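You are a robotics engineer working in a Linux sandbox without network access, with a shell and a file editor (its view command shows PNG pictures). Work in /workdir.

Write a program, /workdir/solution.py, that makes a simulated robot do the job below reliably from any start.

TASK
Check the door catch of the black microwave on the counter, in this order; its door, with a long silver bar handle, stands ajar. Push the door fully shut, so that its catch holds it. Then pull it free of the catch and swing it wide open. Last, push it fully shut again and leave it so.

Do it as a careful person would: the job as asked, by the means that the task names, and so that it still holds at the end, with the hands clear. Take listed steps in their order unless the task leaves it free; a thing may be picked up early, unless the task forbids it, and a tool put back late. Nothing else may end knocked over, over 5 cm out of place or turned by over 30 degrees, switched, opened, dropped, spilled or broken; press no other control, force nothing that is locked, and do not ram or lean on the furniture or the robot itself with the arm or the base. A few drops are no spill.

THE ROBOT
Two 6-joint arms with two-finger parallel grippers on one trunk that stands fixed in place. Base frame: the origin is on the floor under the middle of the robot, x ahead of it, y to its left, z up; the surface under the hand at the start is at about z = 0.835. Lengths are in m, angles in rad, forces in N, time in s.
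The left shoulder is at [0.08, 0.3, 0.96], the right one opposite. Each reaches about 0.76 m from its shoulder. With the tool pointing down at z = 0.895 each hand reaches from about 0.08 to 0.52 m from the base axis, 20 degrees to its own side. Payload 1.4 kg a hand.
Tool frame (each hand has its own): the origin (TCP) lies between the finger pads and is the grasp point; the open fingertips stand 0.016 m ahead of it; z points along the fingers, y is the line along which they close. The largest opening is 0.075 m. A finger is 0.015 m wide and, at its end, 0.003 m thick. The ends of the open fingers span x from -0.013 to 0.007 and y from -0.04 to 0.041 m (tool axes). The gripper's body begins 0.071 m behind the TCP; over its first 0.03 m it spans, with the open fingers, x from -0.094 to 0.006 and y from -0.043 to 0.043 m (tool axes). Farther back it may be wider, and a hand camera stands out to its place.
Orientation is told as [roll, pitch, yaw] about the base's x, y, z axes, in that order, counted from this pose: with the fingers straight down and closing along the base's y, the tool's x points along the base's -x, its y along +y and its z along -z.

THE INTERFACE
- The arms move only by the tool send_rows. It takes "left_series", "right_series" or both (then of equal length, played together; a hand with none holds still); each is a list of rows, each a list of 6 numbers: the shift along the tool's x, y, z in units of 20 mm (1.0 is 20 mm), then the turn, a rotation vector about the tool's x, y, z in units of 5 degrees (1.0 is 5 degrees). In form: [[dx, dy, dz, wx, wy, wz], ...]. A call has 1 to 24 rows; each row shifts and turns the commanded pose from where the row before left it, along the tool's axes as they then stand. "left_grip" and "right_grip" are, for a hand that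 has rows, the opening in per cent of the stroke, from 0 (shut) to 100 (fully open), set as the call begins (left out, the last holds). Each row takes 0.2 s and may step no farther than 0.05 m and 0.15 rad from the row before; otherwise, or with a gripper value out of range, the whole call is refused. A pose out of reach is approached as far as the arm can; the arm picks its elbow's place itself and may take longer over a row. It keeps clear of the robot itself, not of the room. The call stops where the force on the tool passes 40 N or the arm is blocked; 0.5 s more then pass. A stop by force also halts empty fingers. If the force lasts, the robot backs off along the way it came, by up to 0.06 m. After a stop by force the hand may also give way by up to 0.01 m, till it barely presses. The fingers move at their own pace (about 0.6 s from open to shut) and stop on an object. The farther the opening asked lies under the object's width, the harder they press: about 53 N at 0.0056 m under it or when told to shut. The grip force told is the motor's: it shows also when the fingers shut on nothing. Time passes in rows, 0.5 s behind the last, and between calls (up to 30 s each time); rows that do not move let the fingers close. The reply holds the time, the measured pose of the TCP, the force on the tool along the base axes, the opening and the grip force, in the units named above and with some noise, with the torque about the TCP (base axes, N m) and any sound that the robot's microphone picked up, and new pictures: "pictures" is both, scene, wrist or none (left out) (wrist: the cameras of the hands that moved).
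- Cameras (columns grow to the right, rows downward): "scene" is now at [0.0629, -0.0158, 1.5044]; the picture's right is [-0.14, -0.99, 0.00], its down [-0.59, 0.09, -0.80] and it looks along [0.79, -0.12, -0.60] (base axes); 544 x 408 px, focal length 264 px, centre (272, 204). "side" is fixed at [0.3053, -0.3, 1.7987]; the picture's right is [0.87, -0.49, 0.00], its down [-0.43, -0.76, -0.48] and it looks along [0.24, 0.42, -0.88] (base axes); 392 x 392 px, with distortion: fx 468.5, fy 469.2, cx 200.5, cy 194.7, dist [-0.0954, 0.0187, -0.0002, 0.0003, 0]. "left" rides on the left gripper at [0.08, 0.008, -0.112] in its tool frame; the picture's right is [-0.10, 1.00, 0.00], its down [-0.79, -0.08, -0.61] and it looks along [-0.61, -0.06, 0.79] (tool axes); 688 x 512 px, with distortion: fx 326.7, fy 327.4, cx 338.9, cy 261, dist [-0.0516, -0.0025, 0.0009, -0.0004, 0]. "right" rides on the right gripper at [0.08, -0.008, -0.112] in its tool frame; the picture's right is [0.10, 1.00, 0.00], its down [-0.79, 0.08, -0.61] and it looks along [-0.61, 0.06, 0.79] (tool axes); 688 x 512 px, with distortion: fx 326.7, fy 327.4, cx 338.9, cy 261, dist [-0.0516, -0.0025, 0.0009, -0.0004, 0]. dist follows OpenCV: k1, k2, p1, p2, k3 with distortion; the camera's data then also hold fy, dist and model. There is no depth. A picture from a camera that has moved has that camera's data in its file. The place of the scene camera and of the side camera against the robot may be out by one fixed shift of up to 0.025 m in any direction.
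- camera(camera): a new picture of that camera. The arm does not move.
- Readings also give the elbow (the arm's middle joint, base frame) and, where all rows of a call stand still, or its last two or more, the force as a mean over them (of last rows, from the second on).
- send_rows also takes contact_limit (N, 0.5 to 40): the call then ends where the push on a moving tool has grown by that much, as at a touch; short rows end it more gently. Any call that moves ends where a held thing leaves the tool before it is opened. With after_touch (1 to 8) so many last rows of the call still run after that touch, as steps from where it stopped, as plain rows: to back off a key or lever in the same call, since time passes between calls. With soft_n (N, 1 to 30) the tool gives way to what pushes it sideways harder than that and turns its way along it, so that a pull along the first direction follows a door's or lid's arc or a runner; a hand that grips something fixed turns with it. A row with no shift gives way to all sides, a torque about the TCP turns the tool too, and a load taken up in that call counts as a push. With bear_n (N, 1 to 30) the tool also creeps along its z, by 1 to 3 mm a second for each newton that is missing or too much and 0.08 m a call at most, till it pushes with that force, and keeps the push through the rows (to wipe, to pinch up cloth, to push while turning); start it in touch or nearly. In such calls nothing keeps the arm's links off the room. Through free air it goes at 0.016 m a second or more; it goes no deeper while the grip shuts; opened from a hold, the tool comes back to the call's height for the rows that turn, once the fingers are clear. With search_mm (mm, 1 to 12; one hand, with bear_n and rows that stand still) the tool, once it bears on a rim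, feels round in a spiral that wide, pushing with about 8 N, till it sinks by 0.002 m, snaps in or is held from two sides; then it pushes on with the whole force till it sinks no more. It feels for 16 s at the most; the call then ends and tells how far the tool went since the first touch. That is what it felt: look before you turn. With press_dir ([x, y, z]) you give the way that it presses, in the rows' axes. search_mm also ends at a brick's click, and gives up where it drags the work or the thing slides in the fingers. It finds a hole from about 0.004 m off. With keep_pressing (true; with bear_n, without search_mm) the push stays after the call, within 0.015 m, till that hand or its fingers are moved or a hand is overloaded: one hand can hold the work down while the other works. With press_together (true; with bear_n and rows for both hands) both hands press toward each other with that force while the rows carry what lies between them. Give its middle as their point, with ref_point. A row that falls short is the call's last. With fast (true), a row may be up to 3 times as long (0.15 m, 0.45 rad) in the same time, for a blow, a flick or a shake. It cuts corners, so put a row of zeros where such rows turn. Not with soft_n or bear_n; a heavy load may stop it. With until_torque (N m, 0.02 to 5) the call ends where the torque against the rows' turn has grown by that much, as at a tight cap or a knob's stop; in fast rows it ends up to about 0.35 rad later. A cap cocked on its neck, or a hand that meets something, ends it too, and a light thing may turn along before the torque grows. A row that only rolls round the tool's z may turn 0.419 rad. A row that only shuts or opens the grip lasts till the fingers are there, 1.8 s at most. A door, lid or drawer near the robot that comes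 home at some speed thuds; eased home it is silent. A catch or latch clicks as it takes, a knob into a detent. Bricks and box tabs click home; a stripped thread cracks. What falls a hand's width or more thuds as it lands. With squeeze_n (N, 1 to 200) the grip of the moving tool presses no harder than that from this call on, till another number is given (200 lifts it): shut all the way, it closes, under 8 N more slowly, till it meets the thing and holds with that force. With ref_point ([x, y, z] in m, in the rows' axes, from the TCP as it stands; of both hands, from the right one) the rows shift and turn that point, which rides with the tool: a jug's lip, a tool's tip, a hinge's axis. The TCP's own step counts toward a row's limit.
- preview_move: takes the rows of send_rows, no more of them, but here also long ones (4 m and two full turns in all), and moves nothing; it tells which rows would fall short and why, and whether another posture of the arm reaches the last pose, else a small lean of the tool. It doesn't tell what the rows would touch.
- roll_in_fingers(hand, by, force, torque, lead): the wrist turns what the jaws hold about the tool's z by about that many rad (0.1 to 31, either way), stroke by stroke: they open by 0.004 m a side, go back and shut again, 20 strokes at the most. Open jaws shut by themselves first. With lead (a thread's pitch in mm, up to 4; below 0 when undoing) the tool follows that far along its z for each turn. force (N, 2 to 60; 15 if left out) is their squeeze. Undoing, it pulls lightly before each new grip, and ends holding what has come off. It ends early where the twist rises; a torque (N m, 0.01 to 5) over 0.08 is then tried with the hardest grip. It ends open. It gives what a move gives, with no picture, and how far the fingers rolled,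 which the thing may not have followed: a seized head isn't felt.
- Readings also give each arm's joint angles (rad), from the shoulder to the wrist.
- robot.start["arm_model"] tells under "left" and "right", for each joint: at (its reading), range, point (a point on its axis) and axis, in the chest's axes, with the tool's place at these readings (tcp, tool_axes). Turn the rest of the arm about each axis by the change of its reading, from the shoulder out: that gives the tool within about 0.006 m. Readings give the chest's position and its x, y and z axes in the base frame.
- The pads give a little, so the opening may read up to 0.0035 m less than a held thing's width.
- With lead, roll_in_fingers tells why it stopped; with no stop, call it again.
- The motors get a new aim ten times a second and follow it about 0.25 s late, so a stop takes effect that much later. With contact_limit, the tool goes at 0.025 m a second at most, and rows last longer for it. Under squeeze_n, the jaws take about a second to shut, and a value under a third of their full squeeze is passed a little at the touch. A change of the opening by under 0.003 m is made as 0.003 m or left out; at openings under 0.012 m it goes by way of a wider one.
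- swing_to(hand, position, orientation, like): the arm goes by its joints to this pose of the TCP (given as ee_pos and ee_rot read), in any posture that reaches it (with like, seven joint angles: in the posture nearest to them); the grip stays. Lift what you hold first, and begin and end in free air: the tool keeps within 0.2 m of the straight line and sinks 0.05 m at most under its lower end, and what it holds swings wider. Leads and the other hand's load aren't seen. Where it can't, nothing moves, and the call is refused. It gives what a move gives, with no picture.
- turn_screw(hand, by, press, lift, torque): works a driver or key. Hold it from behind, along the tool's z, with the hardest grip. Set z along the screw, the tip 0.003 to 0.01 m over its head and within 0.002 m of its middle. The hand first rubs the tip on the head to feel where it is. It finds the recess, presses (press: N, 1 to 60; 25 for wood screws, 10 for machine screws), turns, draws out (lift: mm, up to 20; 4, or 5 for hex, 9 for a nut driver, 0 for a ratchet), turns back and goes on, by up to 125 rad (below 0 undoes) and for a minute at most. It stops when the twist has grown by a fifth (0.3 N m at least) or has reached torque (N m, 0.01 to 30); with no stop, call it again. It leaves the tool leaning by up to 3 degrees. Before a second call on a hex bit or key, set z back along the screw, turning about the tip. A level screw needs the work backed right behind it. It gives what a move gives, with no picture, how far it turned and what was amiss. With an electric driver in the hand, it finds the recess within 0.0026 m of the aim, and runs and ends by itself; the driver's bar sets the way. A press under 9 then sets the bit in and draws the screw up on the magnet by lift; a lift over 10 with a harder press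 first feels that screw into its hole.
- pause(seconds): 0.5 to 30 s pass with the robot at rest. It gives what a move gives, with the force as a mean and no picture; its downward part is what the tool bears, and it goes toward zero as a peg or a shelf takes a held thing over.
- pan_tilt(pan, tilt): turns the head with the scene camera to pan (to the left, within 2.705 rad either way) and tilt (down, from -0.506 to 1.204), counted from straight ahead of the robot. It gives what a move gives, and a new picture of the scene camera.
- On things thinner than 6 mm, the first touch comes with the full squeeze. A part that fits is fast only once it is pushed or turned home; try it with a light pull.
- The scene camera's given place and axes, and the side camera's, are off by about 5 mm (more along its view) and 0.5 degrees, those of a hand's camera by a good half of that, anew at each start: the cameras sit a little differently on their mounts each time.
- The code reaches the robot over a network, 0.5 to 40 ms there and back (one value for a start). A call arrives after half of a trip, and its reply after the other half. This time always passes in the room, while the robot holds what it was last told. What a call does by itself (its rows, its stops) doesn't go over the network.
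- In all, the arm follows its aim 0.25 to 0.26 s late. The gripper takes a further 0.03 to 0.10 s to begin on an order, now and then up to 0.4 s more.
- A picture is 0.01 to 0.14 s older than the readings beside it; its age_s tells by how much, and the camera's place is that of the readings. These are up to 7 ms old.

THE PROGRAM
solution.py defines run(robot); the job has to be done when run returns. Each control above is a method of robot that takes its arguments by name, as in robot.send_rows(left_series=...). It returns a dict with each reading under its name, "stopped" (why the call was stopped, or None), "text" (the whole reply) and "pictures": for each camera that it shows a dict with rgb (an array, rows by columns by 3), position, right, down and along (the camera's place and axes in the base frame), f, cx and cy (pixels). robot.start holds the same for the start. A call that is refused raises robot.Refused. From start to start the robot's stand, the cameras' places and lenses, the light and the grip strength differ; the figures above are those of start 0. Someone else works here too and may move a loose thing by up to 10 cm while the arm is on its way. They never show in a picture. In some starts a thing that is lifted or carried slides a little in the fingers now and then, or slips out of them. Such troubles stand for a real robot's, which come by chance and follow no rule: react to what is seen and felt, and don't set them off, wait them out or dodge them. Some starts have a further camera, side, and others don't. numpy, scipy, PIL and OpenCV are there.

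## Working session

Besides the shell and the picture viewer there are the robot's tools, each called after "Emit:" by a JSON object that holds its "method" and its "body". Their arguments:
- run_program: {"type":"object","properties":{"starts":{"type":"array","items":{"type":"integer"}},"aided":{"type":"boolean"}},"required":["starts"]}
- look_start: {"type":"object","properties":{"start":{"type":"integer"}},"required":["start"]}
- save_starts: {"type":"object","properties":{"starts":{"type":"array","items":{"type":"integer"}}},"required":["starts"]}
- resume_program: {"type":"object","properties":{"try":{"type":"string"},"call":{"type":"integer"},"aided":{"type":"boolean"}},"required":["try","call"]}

Start 0 reads:
time: 0.0
left_ee_pos: [0.3972, 0.2995, 0.8853]
left_ee_rot: [0.006, -0.002, -0.01]
left_ft_force: [-1.5, -0.1, -0.2]
left_torque: [0.05, -0.01, 0.01]
left_grip_width: 0.075
left_grip_force: 0.1
left_joint angles: [0.005, 0.464, 0.0, 1.628, 1.047, 1.576, -0.003]
left_elbow: [0.198, 0.299, 1.196]
right_ee_pos: [0.3056, -0.2979, 0.8842]
right_ee_rot: [0.005, -0.002, 0.011]
right_ft_force: [-0.7, 0.2, 0.7]
right_torque: [0.02, -0.01, -0.01]
right_grip_width: 0.075
right_grip_force: 0.0
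right_joint angles: [0.005, 0.138, 0.0, 2.066, 0.935, 1.566, -0.005]
right_elbow: [0.1161, -0.2999, 1.2209]
chest position: [-0.0002, -0.0001, 0.96]
chest axes: [[1.0, 0.0, 0.0], [0.0, 1.0, 0.0], [0.0, 0.0, 1.0]]
head pan, tilt: [-0.143, 0.639]
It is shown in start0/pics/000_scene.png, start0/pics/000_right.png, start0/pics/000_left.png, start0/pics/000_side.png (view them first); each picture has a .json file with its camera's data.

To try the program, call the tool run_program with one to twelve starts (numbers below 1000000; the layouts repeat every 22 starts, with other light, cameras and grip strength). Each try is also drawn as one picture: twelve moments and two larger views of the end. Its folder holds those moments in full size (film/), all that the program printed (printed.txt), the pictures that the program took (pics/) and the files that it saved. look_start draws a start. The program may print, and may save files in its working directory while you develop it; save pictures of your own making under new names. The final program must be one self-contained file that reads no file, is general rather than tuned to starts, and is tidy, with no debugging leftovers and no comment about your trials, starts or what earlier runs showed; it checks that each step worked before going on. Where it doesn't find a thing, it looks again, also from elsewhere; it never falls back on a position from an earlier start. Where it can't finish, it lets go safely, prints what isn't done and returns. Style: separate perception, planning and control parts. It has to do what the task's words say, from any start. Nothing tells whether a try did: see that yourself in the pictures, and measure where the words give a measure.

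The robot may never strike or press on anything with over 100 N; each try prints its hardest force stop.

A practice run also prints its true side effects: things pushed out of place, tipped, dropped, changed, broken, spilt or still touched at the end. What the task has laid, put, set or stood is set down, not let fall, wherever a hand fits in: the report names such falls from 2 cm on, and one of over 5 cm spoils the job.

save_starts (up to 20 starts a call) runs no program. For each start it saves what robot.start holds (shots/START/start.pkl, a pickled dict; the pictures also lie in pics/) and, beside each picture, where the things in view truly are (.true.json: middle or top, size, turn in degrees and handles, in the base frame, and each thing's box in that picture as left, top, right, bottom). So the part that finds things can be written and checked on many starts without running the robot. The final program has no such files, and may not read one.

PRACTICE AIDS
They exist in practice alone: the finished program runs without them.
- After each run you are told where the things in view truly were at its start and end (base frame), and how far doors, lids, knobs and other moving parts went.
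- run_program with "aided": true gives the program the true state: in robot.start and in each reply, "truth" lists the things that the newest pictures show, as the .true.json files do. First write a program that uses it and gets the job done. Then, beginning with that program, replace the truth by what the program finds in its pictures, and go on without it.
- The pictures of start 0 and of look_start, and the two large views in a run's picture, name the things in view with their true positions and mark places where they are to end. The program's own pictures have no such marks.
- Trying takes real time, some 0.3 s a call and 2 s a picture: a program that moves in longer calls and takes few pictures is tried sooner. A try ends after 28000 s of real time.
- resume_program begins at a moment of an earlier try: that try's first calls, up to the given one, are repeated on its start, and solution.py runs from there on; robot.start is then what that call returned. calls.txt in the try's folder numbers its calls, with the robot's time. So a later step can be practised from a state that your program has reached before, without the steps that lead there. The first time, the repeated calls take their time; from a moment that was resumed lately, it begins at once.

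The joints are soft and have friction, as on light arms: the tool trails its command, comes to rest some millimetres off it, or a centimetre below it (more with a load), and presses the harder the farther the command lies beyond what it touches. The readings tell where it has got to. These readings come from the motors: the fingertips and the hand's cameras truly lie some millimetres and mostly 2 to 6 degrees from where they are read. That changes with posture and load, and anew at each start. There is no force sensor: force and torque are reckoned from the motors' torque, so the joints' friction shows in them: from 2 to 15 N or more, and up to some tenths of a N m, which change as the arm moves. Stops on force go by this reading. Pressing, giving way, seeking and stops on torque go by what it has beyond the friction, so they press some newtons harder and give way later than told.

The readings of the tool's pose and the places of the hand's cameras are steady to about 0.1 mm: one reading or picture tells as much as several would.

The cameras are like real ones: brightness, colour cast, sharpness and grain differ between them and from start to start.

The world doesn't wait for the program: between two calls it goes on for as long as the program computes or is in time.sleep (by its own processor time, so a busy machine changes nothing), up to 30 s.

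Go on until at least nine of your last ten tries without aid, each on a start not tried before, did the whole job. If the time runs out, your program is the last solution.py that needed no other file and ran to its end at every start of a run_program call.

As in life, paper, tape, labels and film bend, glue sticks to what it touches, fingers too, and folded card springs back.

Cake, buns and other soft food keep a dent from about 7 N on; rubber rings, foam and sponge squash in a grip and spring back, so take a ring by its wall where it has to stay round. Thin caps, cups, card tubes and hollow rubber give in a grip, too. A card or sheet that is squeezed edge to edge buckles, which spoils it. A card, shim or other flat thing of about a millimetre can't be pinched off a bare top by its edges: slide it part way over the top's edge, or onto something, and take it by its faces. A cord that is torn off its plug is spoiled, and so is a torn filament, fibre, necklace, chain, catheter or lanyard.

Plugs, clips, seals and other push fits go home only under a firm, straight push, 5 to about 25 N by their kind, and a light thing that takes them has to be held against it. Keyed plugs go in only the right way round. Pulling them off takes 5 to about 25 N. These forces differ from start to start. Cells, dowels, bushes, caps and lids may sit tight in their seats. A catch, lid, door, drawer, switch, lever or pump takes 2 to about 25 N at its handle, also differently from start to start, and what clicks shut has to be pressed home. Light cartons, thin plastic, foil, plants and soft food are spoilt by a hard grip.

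```bash
cd /workdir; ls -laR . | head -50; cat start0/pics/*.json
```

```text
.:
total 16
drwxr-xr-x  4 agent agent 4096 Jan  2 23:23 .
drwxr-xr-x 22 root  root  4096 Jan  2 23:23 ..
drwxr-xr-x  2 agent agent 4096 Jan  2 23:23 pics
drwxr-xr-x  3 agent agent 4096 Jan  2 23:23 start0

./pics:
total 8
drwxr-xr-x 2 agent agent 4096 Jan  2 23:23 .
drwxr-xr-x 4 agent agent 4096 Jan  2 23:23 ..

./start0:
total 12
drwxr-xr-x 3 agent agent 4096 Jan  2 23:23 .
drwxr-xr-x 4 agent agent 4096 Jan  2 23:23 ..
drwxr-xr-x 2 agent agent 4096 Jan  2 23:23 pics

./start0/pics:
total 1512
drwxr-xr-x 2 agent agent   4096 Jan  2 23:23 .
drwxr-xr-x 3 agent agent   4096 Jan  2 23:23 ..
-rw-r--r-- 1 agent agent    275 Jan  1  1970 000_left.json
-rw-r--r-- 1 agent agent 494795 Jan  1  1970 000_left.png
-rw-r--r-- 1 agent agent    277 Jan  1  1970 000_right.json
-rw-r--r-- 1 agent agent 450715 Jan  1  1970 000_right.png
-rw-r--r-- 1 agent agent    200 Jan  1  1970 000_scene.json
-rw-r--r-- 1 agent agent 364555 Jan  1  1970 000_scene.png
-rw-r--r-- 1 agent agent    274 Jan  1  1970 000_side.json
-rw-r--r-- 1 agent agent 200990 Jan  1  1970 000_side.png
{"position": [0.3174, 0.3078, 0.997], "right": [0.108, 0.9941, 0.0047], "down": [0.7851, -0.0883, 0.6131], "along": [0.6099, -0.0626, -0.79], "f": 326.7, "cx": 338.9, "cy": 261.0, "fy": 327.4, "dist": [-0.0516, -0.0025, 0.0009, -0.0004, 0], "model": "radial", "age_s": 0.027}{"position": [0.2248, -0.3075, 0.9954], "right": [-0.1067, 0.9943, 0.0038], "down": [0.7851, 0.0819, 0.6139], "along": [0.61, 0.0685, -0.7893], "f": 326.7, "cx": 338.9, "cy": 261.0, "fy": 327.4, "dist": [-0.0516, -0.0025, 0.0009, -0.0004, 0], "model": "radial", "age_s": 0.033}{"position": [0.0629, -0.0158, 1.5044], "right": [-0.1435, -0.9897, 0.0], "down": [-0.5902, 0.0856, -0.8027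], "along": [0.7944, -0.1152, -0.5964], "f": 264.3, "cx": 272.0, "cy": 204.0, "age_s": 0.026}{"position": [0.3053, -0.3, 1.7987], "right": [0.8696, -0.4937, 0.0], "down": [-0.4335, -0.7635, -0.4787], "along": [0.2363, 0.4163, -0.878], "f": 468.5, "cx": 200.5, "cy": 194.7, "fy": 469.2, "dist": [-0.0954, 0.0187, -0.0002, 0.0003, 0], "model": "radial", "age_s": 0.023}
```

View /workdir/start0/pics/000_scene.png

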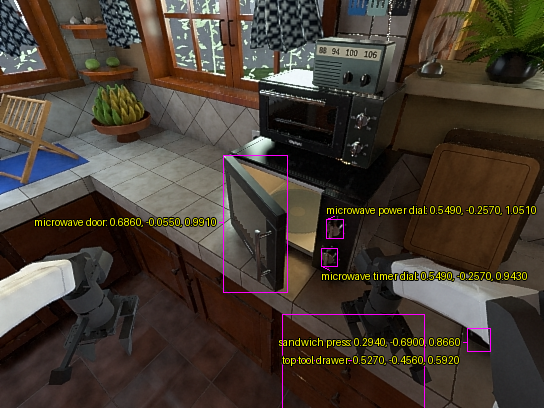

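View /workdir/start0/pics/000_right.png

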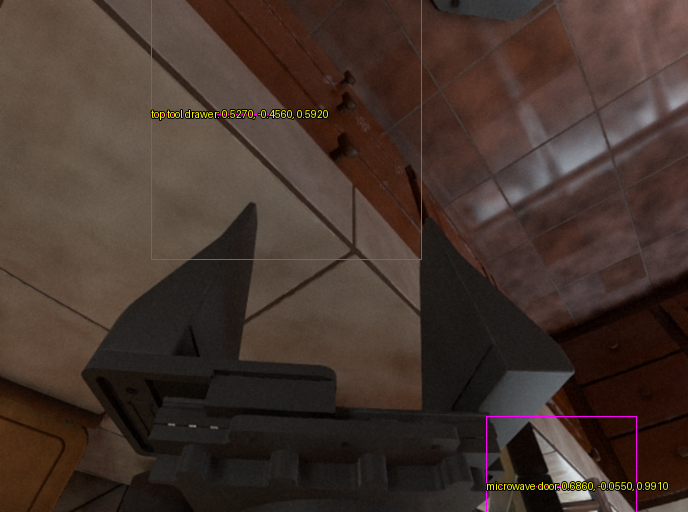

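View /workdir/start0/pics/000_left.png

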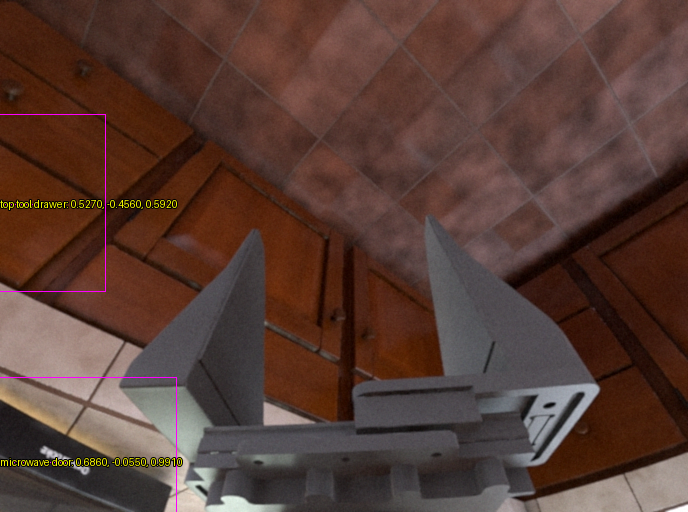

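View /workdir/start0/pics/000_side.png

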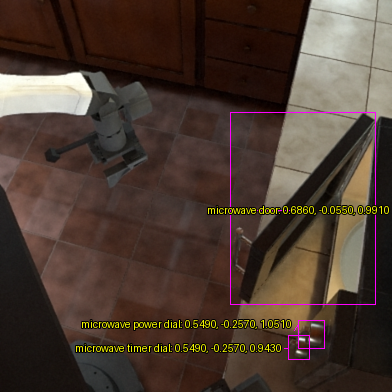

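Emit:
{"method": "save_starts", "body": {"starts": [0,1,2,3,4,5,6,7,8,9,10,11,12,13,14,15,16,17,18,19]}}

```text
shots/0: start.pkl, pics/000_scene.true.json, pics/000_right.true.json, pics/000_left.true.json, pics/000_side.true.json
shots/1: start.pkl, pics/000_scene.true.json, pics/000_right.true.json, pics/000_left.true.json, pics/000_side.true.json
shots/2: start.pkl, pics/000_scene.true.json, pics/000_right.true.json, pics/000_left.true.json, pics/000_side.true.json
shots/3: start.pkl, pics/000_scene.true.json, pics/000_right.true.json, pics/000_left.true.json, pics/000_side.true.json
shots/4: start.pkl, pics/000_scene.true.json, pics/000_right.true.json, pics/000_left.true.json, pics/000_side.true.json
shots/5: start.pkl, pics/000_scene.true.json, pics/000_right.true.json, pics/000_left.true.json, pics/000_side.true.json
shots/6: start.pkl, pics/000_scene.true.json, pics/000_right.true.json, pics/000_left.true.json, pics/000_side.true.json
shots/7: start.pkl, pics/000_scene.true.json, pics/000_right.true.json, pics/000_left.true.json, pics/000_side.true.json
shots/8: start.pkl, pics/000_scene.true.json, pics/000_right.true.json, pics/000_left.true.json, pics/000_side.true.json
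shots/9: start.pkl, pics/000_scene.true.json, pics/000_right.true.json, pics/000_left.true.json, pics/000_side.true.json
shots/10: start.pkl, pics/000_scene.true.json, pics/000_right.true.json, pics/000_left.true.json, pics/000_side.true.json
shots/11: start.pkl, pics/000_scene.true.json, pics/000_right.true.json, pics/000_left.true.json, pics/000_side.true.json
shots/12: start.pkl, pics/000_scene.true.json, pics/000_right.true.json, pics/000_left.true.json, pics/000_side.true.json
shots/13: start.pkl, pics/000_scene.true.json, pics/000_right.true.json, pics/000_left.true.json, pics/000_side.true.json
shots/14: start.pkl, pics/000_scene.true.json, pics/000_right.true.json, pics/000_left.true.json, pics/000_side.true.json
shots/15: start.pkl, pics/000_scene.true.json, pics/000_right.true.json, pics/000_left.true.json, pics/000_side.true.json
shots/16: start.pkl, pics/000_scene.true.json, pics/000_right.true.json, pics/000_left.true.json, pics/000_side.true.json
shots/17: start.pkl, pics/000_scene.true.json, pics/000_right.true.json, pics/000_left.true.json, pics/000_side.true.json
shots/18: start.pkl, pics/000_scene.true.json, pics/000_right.true.json, pics/000_left.true.json, pics/000_side.true.json
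shots/19: start.pkl, pics/000_scene.true.json, pics/000_right.true.json, pics/000_left.true.json, pics/000_side.true.json
```

```bash
cd /workdir; nproc; free -g; python3 -c "import cv2,scipy,numpy,sys;print(cv2.__version__,scipy.__version__,numpy.__version__,sys.version)"; pip list 2>/dev/null | head -50
```

```text
2
               total        used        free      shared  buff/cache   available
Mem:               3           0           3           0           0           3
Swap:              0           0           0
4.12.0 1.16.1 2.3.5 3.13.15 (main, Aug  5 2026, 12:25:43) [GCC 15.3.0]
```

```bash
cd /workdir; cat shots/0/pics/000_scene.true.json; echo; cat shots/1/pics/000_scene.true.json; echo; python3 -c "
import pickle
s=pickle.load(open('shots/0/start.pkl','rb'))
for k,v in s.items():
    if k!='pictures': print(k,':',v)
print({k:list(v) for k,v in s['pictures'].items()})
"; ls shots/0/pics
```

```text
{"time_s": 0.0, "things": [{"name": "microwave door", "centre": [0.686, -0.055, 0.991], "handles": [[0.532, -0.056, 0.991]], "moves": "turns", "axis": [0.0, 0.0, -1.0], "pivot": [0.843, 0.017, 0.985], "now": 25.0, "shut_open": [0.0, 100.0], "box": [223, 155, 287, 292]}, {"name": "microwave timer dial", "centre": [0.549, -0.257, 0.943], "handles": [[0.549, -0.257, 0.943]], "moves": "turns", "axis": [0.71, -0.71, 0.0], "pivot": [0.559, -0.267, 0.943], "now": -0.0, "shut_open": [0.0, 300.0], "box": [321, 248, 337, 266]}, {"name": "microwave power dial", "centre": [0.549, -0.257, 1.051], "handles": [[0.549, -0.257, 1.051]], "moves": "turns", "axis": [0.71, -0.71, 0.0], "pivot": [0.559, -0.267, 1.051], "now": 180.0, "shut_open": [0.0, 180.0], "box": [326, 219, 343, 238]}, {"name": "sandwich press", "centre": [0.294, -0.69, 0.866], "size": [0.24, 0.178, 0.063], "yaw":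 -135.0, "tilt": 0, "foot_top_z": [0.835, 0.898], "box": [467, 328, 490, 351]}, {"name": "top tool drawer", "centre": [0.527, -0.456, 0.592], "handles": [[0.361, -0.291, 0.618]], "moves": "slides", "axis": [-0.71, 0.71, 0.0], "now": 0.0, "shut_open": [0.0, 0.39], "box": [282, 314, 424, 408]}]}
{"time_s": 0.0, "things": [{"name": "microwave door", "centre": [0.686, -0.126, 0.991], "handles": [[0.532, -0.126, 0.991]], "moves": "turns", "axis": [0.0, 0.0, -1.0], "pivot": [0.843, -0.054, 0.985], "now": 25.0, "shut_open": [0.0, 100.0], "box": [206, 110, 281, 234]}, {"name": "microwave timer dial", "centre": [0.549, -0.328, 0.943], "handles": [[0.549, -0.328, 0.943]], "moves": "turns", "axis": [0.71, -0.71, 0.0], "pivot": [0.559, -0.338, 0.943], "now": -0.0, "shut_open": [0.0, 300.0], "box": [310, 190, 324, 205]}, {"name": "microwave power dial", "centre": [0.549, -0.328, 1.051], "handles": [[0.549, -0.328, 1.051]], "moves": "turns", "axis": [0.71, -0.71, 0.0], "pivot": [0.559, -0.338, 1.051], "now": 180.0, "shut_open": [0.0, 180.0], "box": [314, 162, 330, 179]}, {"name": "top tool drawer", "centre": [0.527, -0.527, 0.592], "handles": [[0.361, -0.361, 0.618]], "moves": "slides", "axis": [-0.71, 0.71, 0.0], "now": 0.0, "shut_open": [0.0, 0.39], "box": [278, 252, 417, 325]}, {"name": "sandwich press plate", "centre": [0.276, -0.743, 0.921], "handles": [[0.194, -0.661, 0.916]], "moves": "turns", "axis": [0.71, 0.71, 0.0], "pivot": [0.347, -0.814, 0.902], "now": -0.0, "shut_open": [0.0, 100.0], "box": [445, 201, 544, 265]}]}
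stopped : None
text : time: 0.0
left_ee_pos: [0.3972, 0.2995, 0.8853]
left_ee_rot: [0.006, -0.002, -0.01]
left_ft_force: [-1.5, -0.1, -0.2]
left_torque: [0.05, -0.01, 0.01]
left_grip_width: 0.075
left_grip_force: 0.1
left_joint angles: [0.005, 0.464, 0.0, 1.628, 1.047, 1.576, -0.003]
left_elbow: [0.198, 0.299, 1.196]
right_ee_pos: [0.3056, -0.2979, 0.8842]
right_ee_rot: [0.005, -0.002, 0.011]
right_ft_force: [-0.7, 0.2, 0.7]
right_torque: [0.02, -0.01, -0.01]
right_grip_width: 0.075
right_grip_force: 0.0
right_joint angles: [0.005, 0.138, 0.0, 2.066, 0.935, 1.566, -0.005]
right_elbow: [0.1161, -0.2999, 1.2209]
chest position: [-0.0002, -0.0001, 0.96]
chest axes: [[1.0, 0.0, 0.0], [0.0, 1.0, 0.0], [0.0, 0.0, 1.0]]
head pan, tilt: [-0.143, 0.639]
time : 0.0
left_ee_pos : [0.3972, 0.2995, 0.8853]
left_ee_rot : [0.006, -0.002, -0.01]
left_ft_force : [-1.5, -0.1, -0.2]
left_torque : [0.05, -0.01, 0.01]
left_grip_width : 0.075
left_grip_force : 0.1
left_joint angles : [0.005, 0.464, 0.0, 1.628, 1.047, 1.576, -0.003]
left_elbow : [0.198, 0.299, 1.196]
right_ee_pos : [0.3056, -0.2979, 0.8842]
right_ee_rot : [0.005, -0.002, 0.011]
right_ft_force : [-0.7, 0.2, 0.7]
right_torque : [0.02, -0.01, -0.01]
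right_grip_width : 0.075
right_grip_force : 0.0
right_joint angles : [0.005, 0.138, 0.0, 2.066, 0.935, 1.566, -0.005]
right_elbow : [0.1161, -0.2999, 1.2209]
chest position : [-0.0002, -0.0001, 0.96]
chest axes : [[1.0, 0.0, 0.0], [0.0, 1.0, 0.0], [0.0, 0.0, 1.0]]
head pan, tilt : [-0.143, 0.639]
arm_model : {'left': {'at': [0.00541, 0.46513, 0.0, 1.62769, 1.04737, 1.57673, -0.00419], 'range': [[-2.58309, 3.01942], [-1.53589, 2.05949], [0.0, 0.0], [0.03491, 3.05433], [-1.53589, 1.53589], [0.03491, 3.10669], [-2.05949, 2.05949]], 'point': [[0.06, 0.3, -0.0409], [0.08, 0.2999, 0.0], [0.08, 0.2999, 0.0], [0.1984, 0.2992, 0.236], [0.4407, 0.2979, 0.1658], [0.4803, 0.2977, 0.0919], [0.4409, 0.2981, 0.0565]], 'axis': [[0.0, 0.0, -1.0], [0.0054, 1.0, 0.0], [0.0, 0.0, 0.0], [0.0054, 1.0, 0.0], [0.0054, 1.0, 0.0], [1.0, -0.0054, 0.0015], [-0.0015, -0.006, 1.0]], 'slides': [False, False, False, False, False, False, False], 'tcp': [0.3971, 0.2993, -0.0745], 'tool_axes': [[-1.0, 0.0097, -0.0015], [0.0097, 0.9999, 0.006], [0.0015, 0.006, -1.0]]}, 'right': {'at': [0.00559, 0.1384, 0.0, 2.06682, 0.93497, 1.56539, -0.00471], 'range': [[-2.58309, 3.01942], [-1.53589, 2.05949], [0.0, 0.0], [0.03491, 3.05433], [-1.53589, 1.53589], [0.03491, 3.10669], [-2.05949, 2.05949]], 'point': [[0.06, -0.3, -0.0409], [0.08, -0.2999, 0.0], [0.08, -0.2999, 0.0], [0.1164, -0.2997, 0.2615], [0.3493, -0.2983, 0.1646], [0.3889, -0.2981, 0.0907], [0.3495, -0.2982, 0.0553]], 'axis': [[0.0, 0.0, 1.0], [-0.0056, 1.0, 0.0], [0.0, 0.0, 0.0], [-0.0056, 1.0, 0.0], [-0.0056, 1.0, 0.0], [-1.0, -0.0056, -0.0014], [0.0014, 0.0055, -1.0]], 'slides': [False, False, False, False, False, False, False], 'tcp': [0.3056, -0.2979, -0.0758], 'tool_axes': [[-0.9999, -0.0104, -0.0015], [-0.0104, 0.9999, 0.0055], [0.0014, 0.0055, -1.0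]]}}
{'scene': ['position', 'right', 'down', 'along', 'f', 'cx', 'cy', 'age_s', 'rgb'], 'right': ['position', 'right', 'down', 'along', 'f', 'cx', 'cy', 'fy', 'dist', 'model', 'age_s', 'rgb'], 'left': ['position', 'right', 'down', 'along', 'f', 'cx', 'cy', 'fy', 'dist', 'model', 'age_s', 'rgb'], 'side': ['position', 'right', 'down', 'along', 'f', 'cx', 'cy', 'fy', 'dist', 'model', 'age_s', 'rgb']}
000_left.json
000_left.png
000_left.true.json
000_right.json
000_right.png
000_right.true.json
000_scene.json
000_scene.png
000_scene.true.json
000_side.json
000_side.png
000_side.true.json
```

```bash
cd /workdir; python3 -c "
import pickle,numpy as np,cv2
for b in range(2):
  ims=[]
  for i in range(b*12,min(20,b*12+12)):
    s=pickle.load(open(f'shots/{i}/start.pkl','rb'))
    im=s['pictures']['scene']['rgb'][:,:,::-1].copy()
    print(i,im.shape,s['pictures']['scene']['f'],s['pictures']['scene']['position'],list(s['pictures']))
    im=cv2.resize(im,(544,408))
    cv2.putText(im,str(i),(5,25),0,1,(0,255,0),2)
    ims.append(im)
  while len(ims)<12: ims.append(ims[0]*0)
  cv2.imwrite(f'pics/m{b}.png',np.vstack([np.hstack(ims[j:j+3]) for j in range(0,12,3)]))
"
```

```text
0 (408, 544, 3) 264.3 [ 0.0629 -0.0158  1.5044] ['scene', 'right', 'left', 'side']
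1 (408, 544, 3) 248.8 [ 0.0491 -0.0309  1.4867] ['scene', 'right', 'left', 'side']
2 (408, 544, 3) 205.6 [ 0.0592 -0.0168  1.4973] ['scene', 'right', 'left', 'side']
3 (408, 544, 3) 236.6 [0.0639 0.0037 1.5042] ['scene', 'right', 'left', 'side']
4 (408, 544, 3) 258.5 [ 0.0412 -0.0116  1.4717] ['scene', 'right', 'left', 'side']
5 (408, 544, 3) 254.4 [ 0.0579 -0.0122  1.4939] ['scene', 'right', 'left', 'side']
6 (408, 544, 3) 248.6 [ 0.0585 -0.0049  1.4939] ['scene', 'right', 'left', 'side']
7 (408, 544, 3) 224.0 [ 0.0519 -0.0223  1.487 ] ['scene', 'right', 'left', 'side']
8 (408, 544, 3) 246.8 [ 0.044  -0.0027  1.4739] ['scene', 'right', 'left', 'side']
9 (408, 544, 3) 248.7 [0.0529 0.015  1.4868] ['scene', 'right', 'left', 'side']
10 (408, 544, 3) 243.2 [0.0568 0.0159 1.4929] ['scene', 'right', 'left', 'side']
11 (408, 544, 3) 224.4 [ 0.0516 -0.0256  1.4878] ['scene', 'right', 'left', 'side']
12 (408, 544, 3) 210.6 [ 0.0401 -0.0084  1.4702] ['scene', 'right', 'left', 'side']
13 (408, 544, 3) 213.4 [ 0.0604 -0.0039  1.4973] ['scene', 'right', 'left', 'side']
14 (408, 544, 3) 256.7 [ 0.0416 -0.0217  1.4741] ['scene', 'right', 'left', 'side']
15 (408, 544, 3) 256.4 [ 0.0588 -0.0276  1.5008] ['scene', 'right', 'left', 'side']
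16 (408, 544, 3) 232.3 [ 0.0596 -0.0031  1.4957] ['scene', 'right', 'left', 'side']
17 (408, 544, 3) 221.3 [ 0.0466 -0.0257  1.4812] ['scene', 'right', 'left', 'side']
18 (408, 544, 3) 237.1 [ 0.05   -0.0231  1.4848] ['scene', 'right', 'left', 'side']
19 (408, 544, 3) 244.0 [ 0.0433 -0.0236  1.4767] ['scene', 'right', 'left', 'side']
```

View /workdir/pics/m0.png

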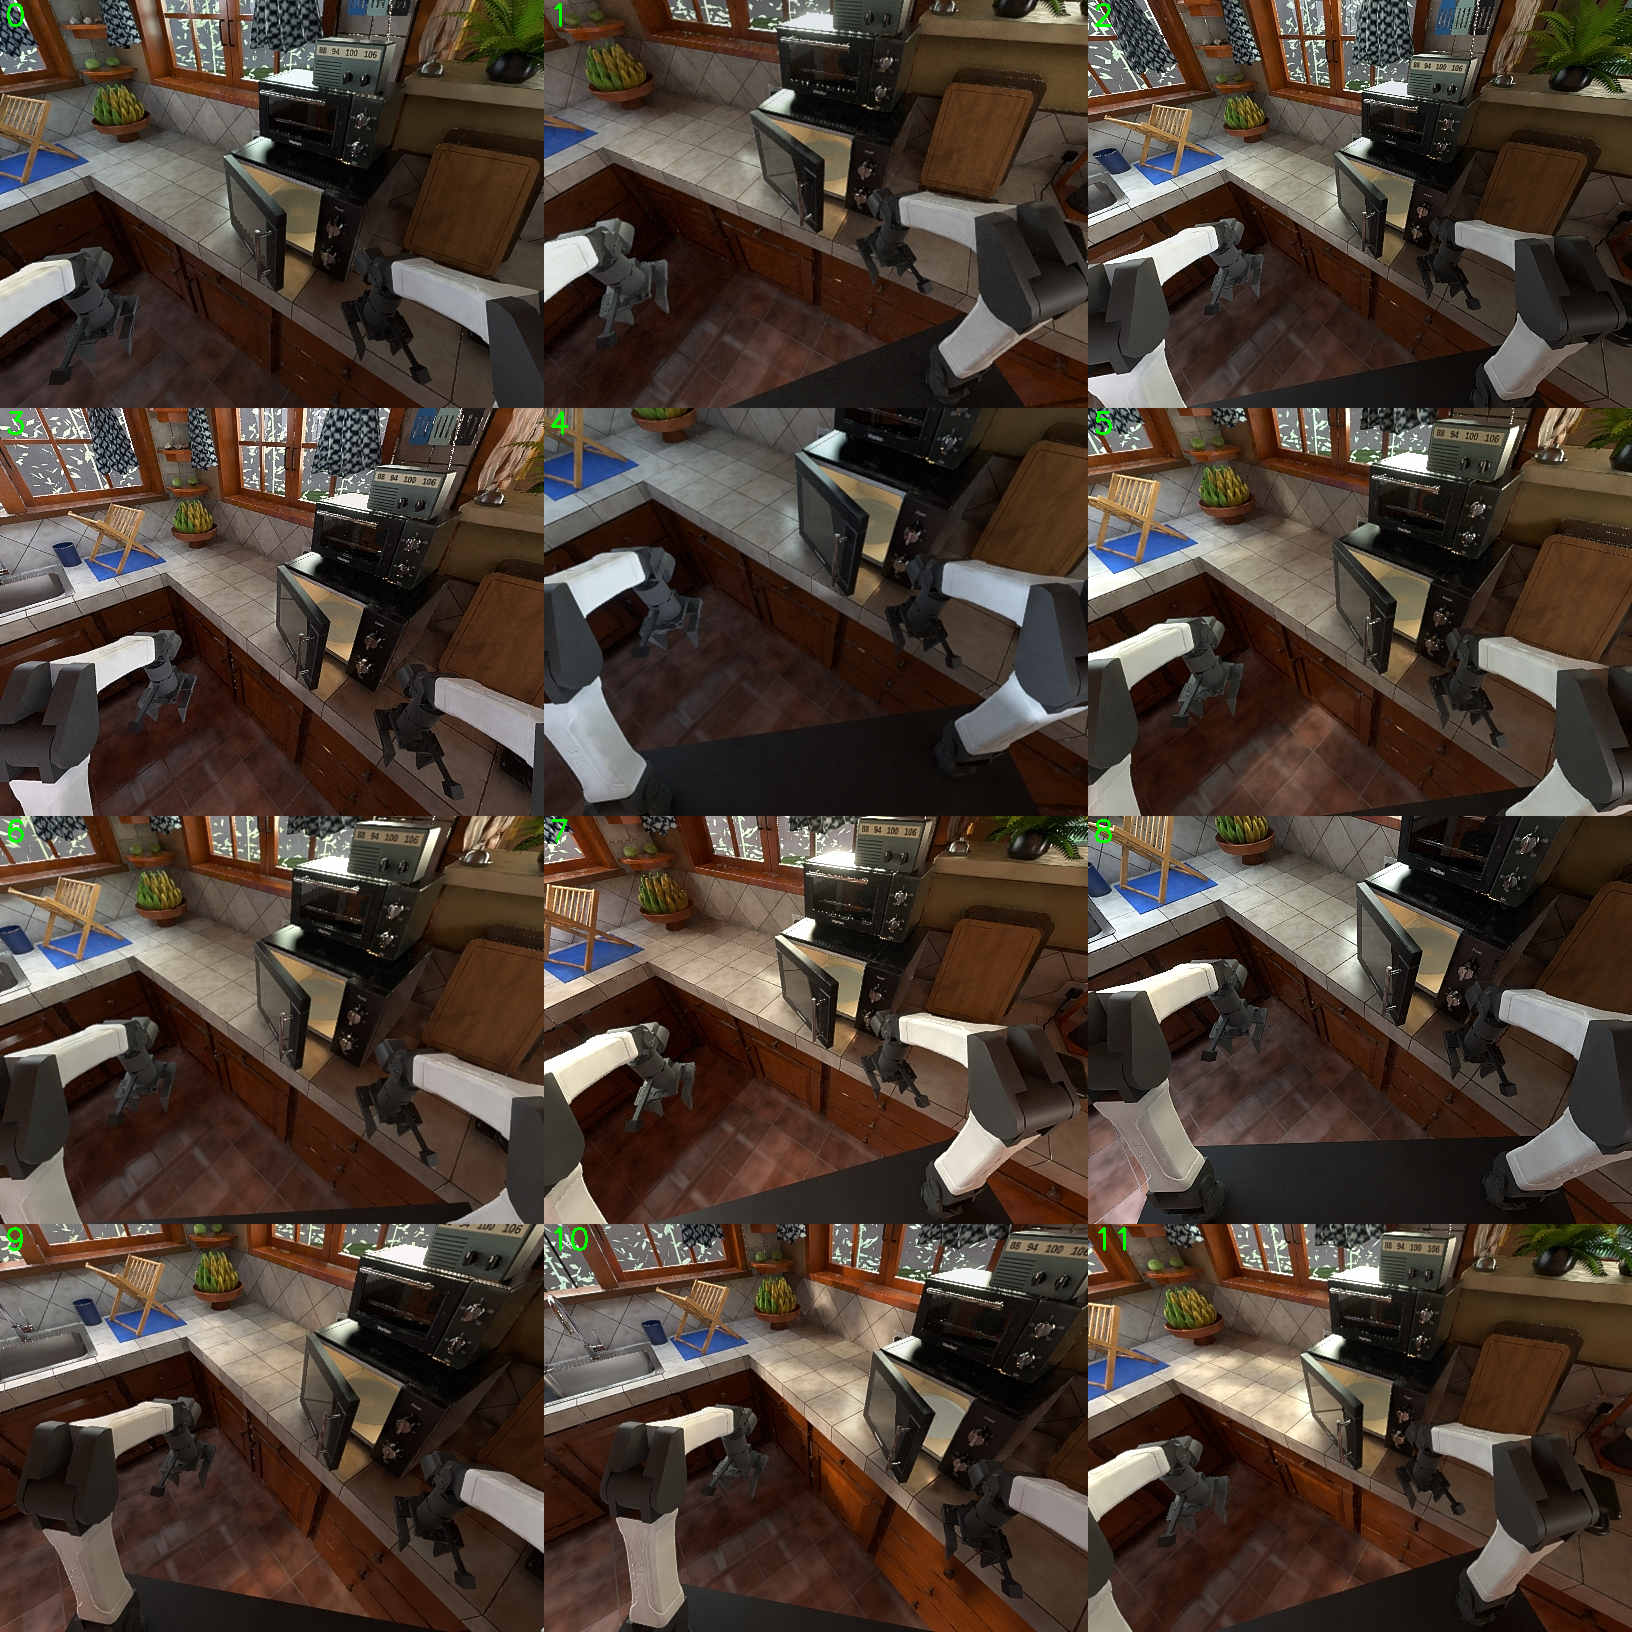

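View /workdir/pics/m1.png

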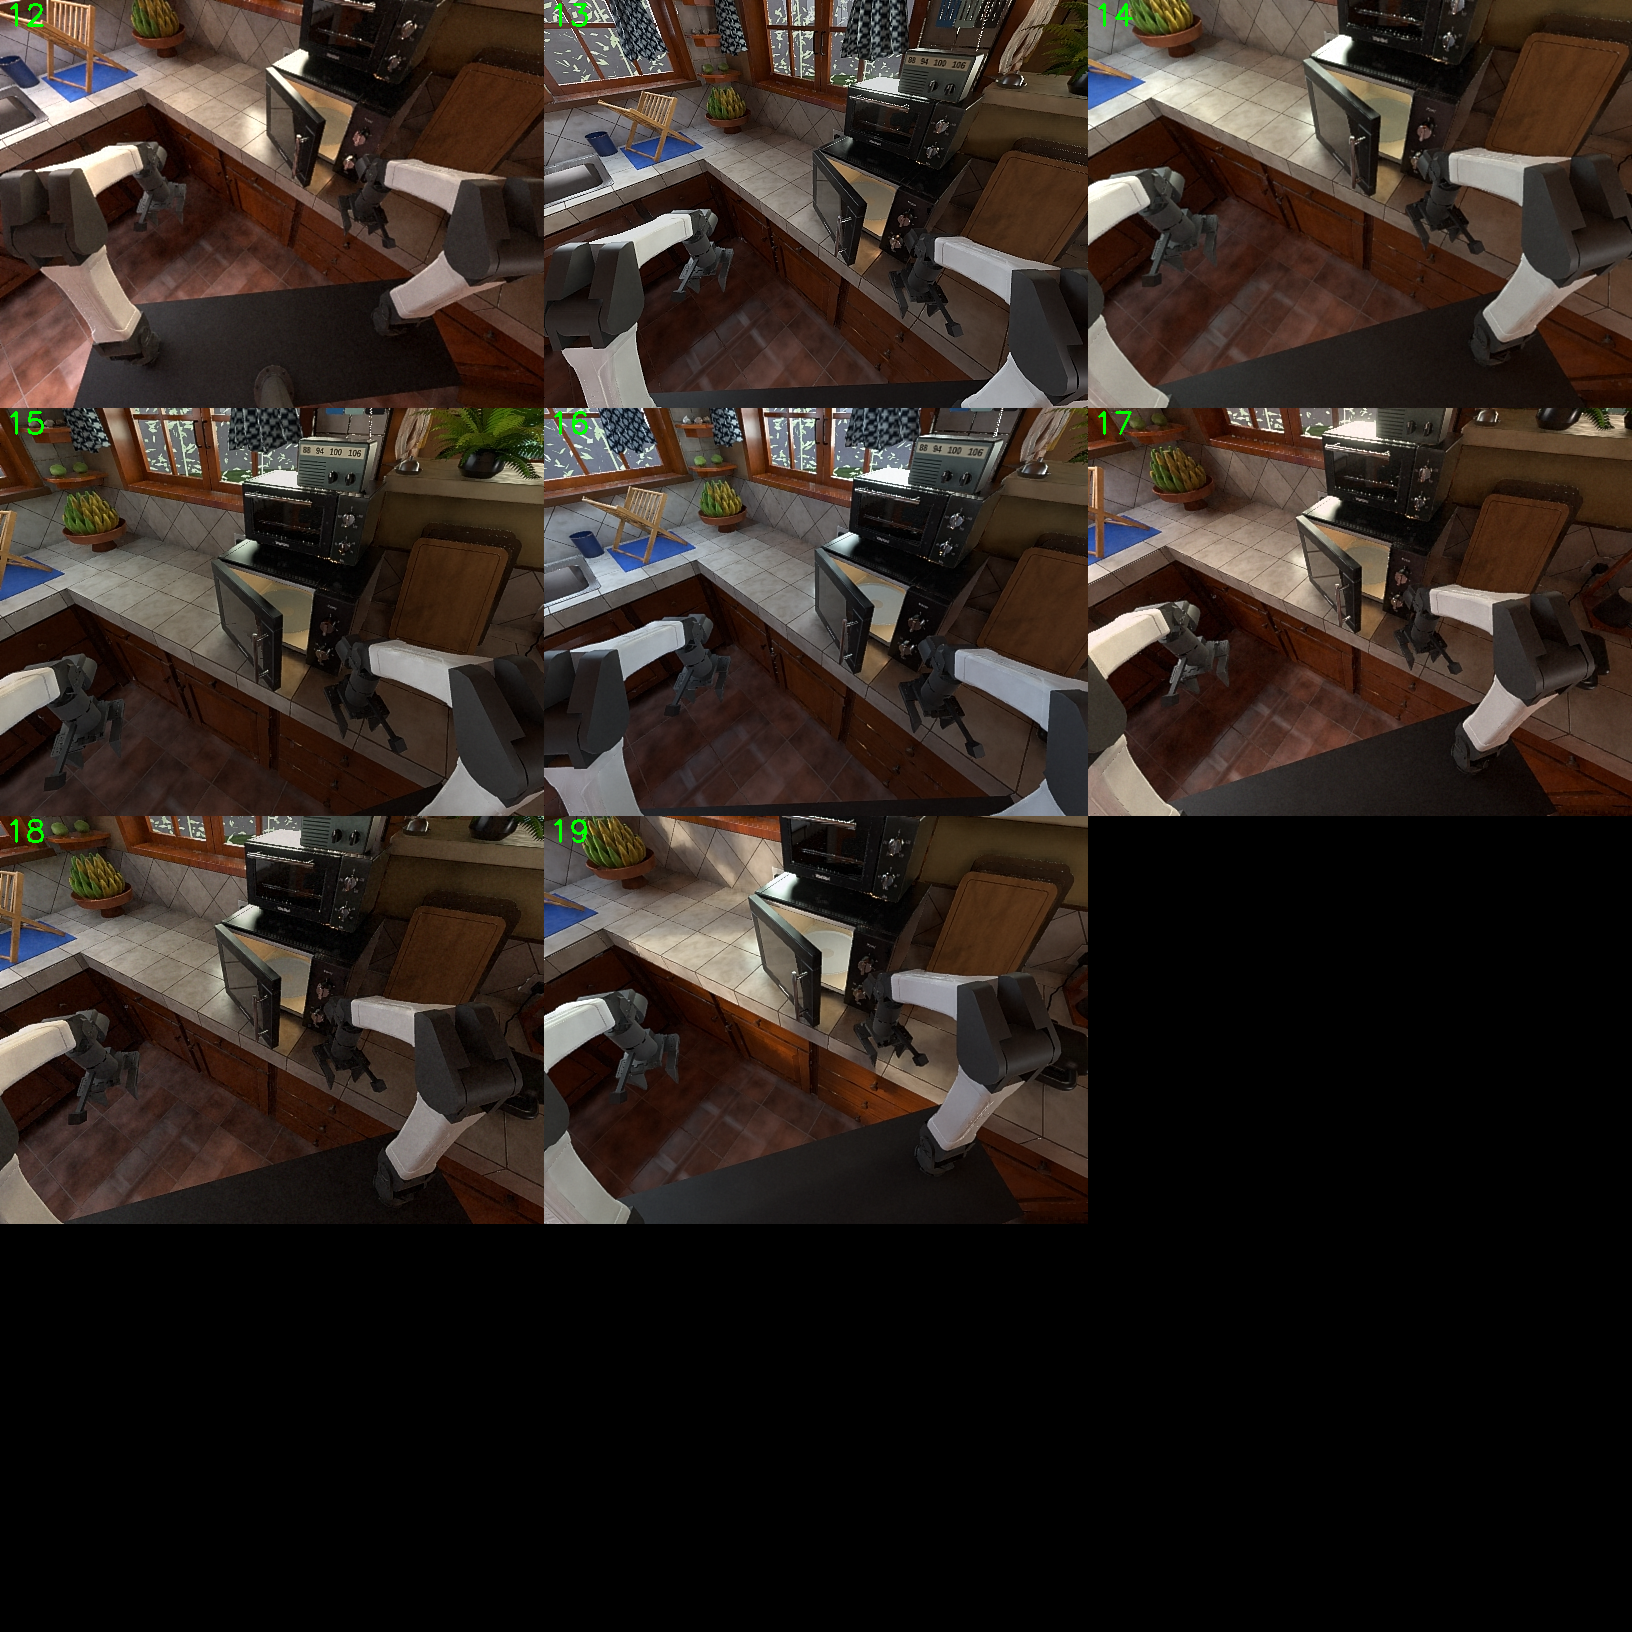

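Emit:
{"method": "save_starts", "body": {"starts": [20,21,22,23,24,25,26,27,28,29,30,31,32,33,34,35,36,37,38,39]}}

```text
shots/20: start.pkl, pics/000_scene.true.json, pics/000_right.true.json, pics/000_left.true.json, pics/000_side.true.json
shots/21: start.pkl, pics/000_scene.true.json, pics/000_right.true.json, pics/000_left.true.json, pics/000_side.true.json
shots/22: start.pkl, pics/000_scene.true.json, pics/000_right.true.json, pics/000_left.true.json, pics/000_side.true.json
shots/23: start.pkl, pics/000_scene.true.json, pics/000_right.true.json, pics/000_left.true.json, pics/000_side.true.json
shots/24: start.pkl, pics/000_scene.true.json, pics/000_right.true.json, pics/000_left.true.json, pics/000_side.true.json
shots/25: start.pkl, pics/000_scene.true.json, pics/000_right.true.json, pics/000_left.true.json, pics/000_side.true.json
shots/26: start.pkl, pics/000_scene.true.json, pics/000_right.true.json, pics/000_left.true.json, pics/000_side.true.json
shots/27: start.pkl, pics/000_scene.true.json, pics/000_right.true.json, pics/000_left.true.json, pics/000_side.true.json
shots/28: start.pkl, pics/000_scene.true.json, pics/000_right.true.json, pics/000_left.true.json, pics/000_side.true.json
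shots/29: start.pkl, pics/000_scene.true.json, pics/000_right.true.json, pics/000_left.true.json, pics/000_side.true.json
shots/30: start.pkl, pics/000_scene.true.json, pics/000_right.true.json, pics/000_left.true.json, pics/000_side.true.json
shots/31: start.pkl, pics/000_scene.true.json, pics/000_right.true.json, pics/000_left.true.json, pics/000_side.true.json
shots/32: start.pkl, pics/000_scene.true.json, pics/000_right.true.json, pics/000_left.true.json, pics/000_side.true.json
shots/33: start.pkl, pics/000_scene.true.json, pics/000_right.true.json, pics/000_left.true.json, pics/000_side.true.json
shots/34: start.pkl, pics/000_scene.true.json, pics/000_right.true.json, pics/000_left.true.json, pics/000_side.true.json
shots/35: start.pkl, pics/000_scene.true.json, pics/000_right.true.json, pics/000_left.true.json, pics/000_side.true.json
shots/36: start.pkl, pics/000_scene.true.json, pics/000_right.true.json, pics/000_left.true.json, pics/000_side.true.json
shots/37: start.pkl, pics/000_scene.true.json, pics/000_right.true.json, pics/000_left.true.json, pics/000_side.true.json
shots/38: start.pkl, pics/000_scene.true.json, pics/000_right.true.json, pics/000_left.true.json, pics/000_side.true.json
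shots/39: start.pkl, pics/000_scene.true.json, pics/000_right.true.json, pics/000_left.true.json, pics/000_side.true.json
```

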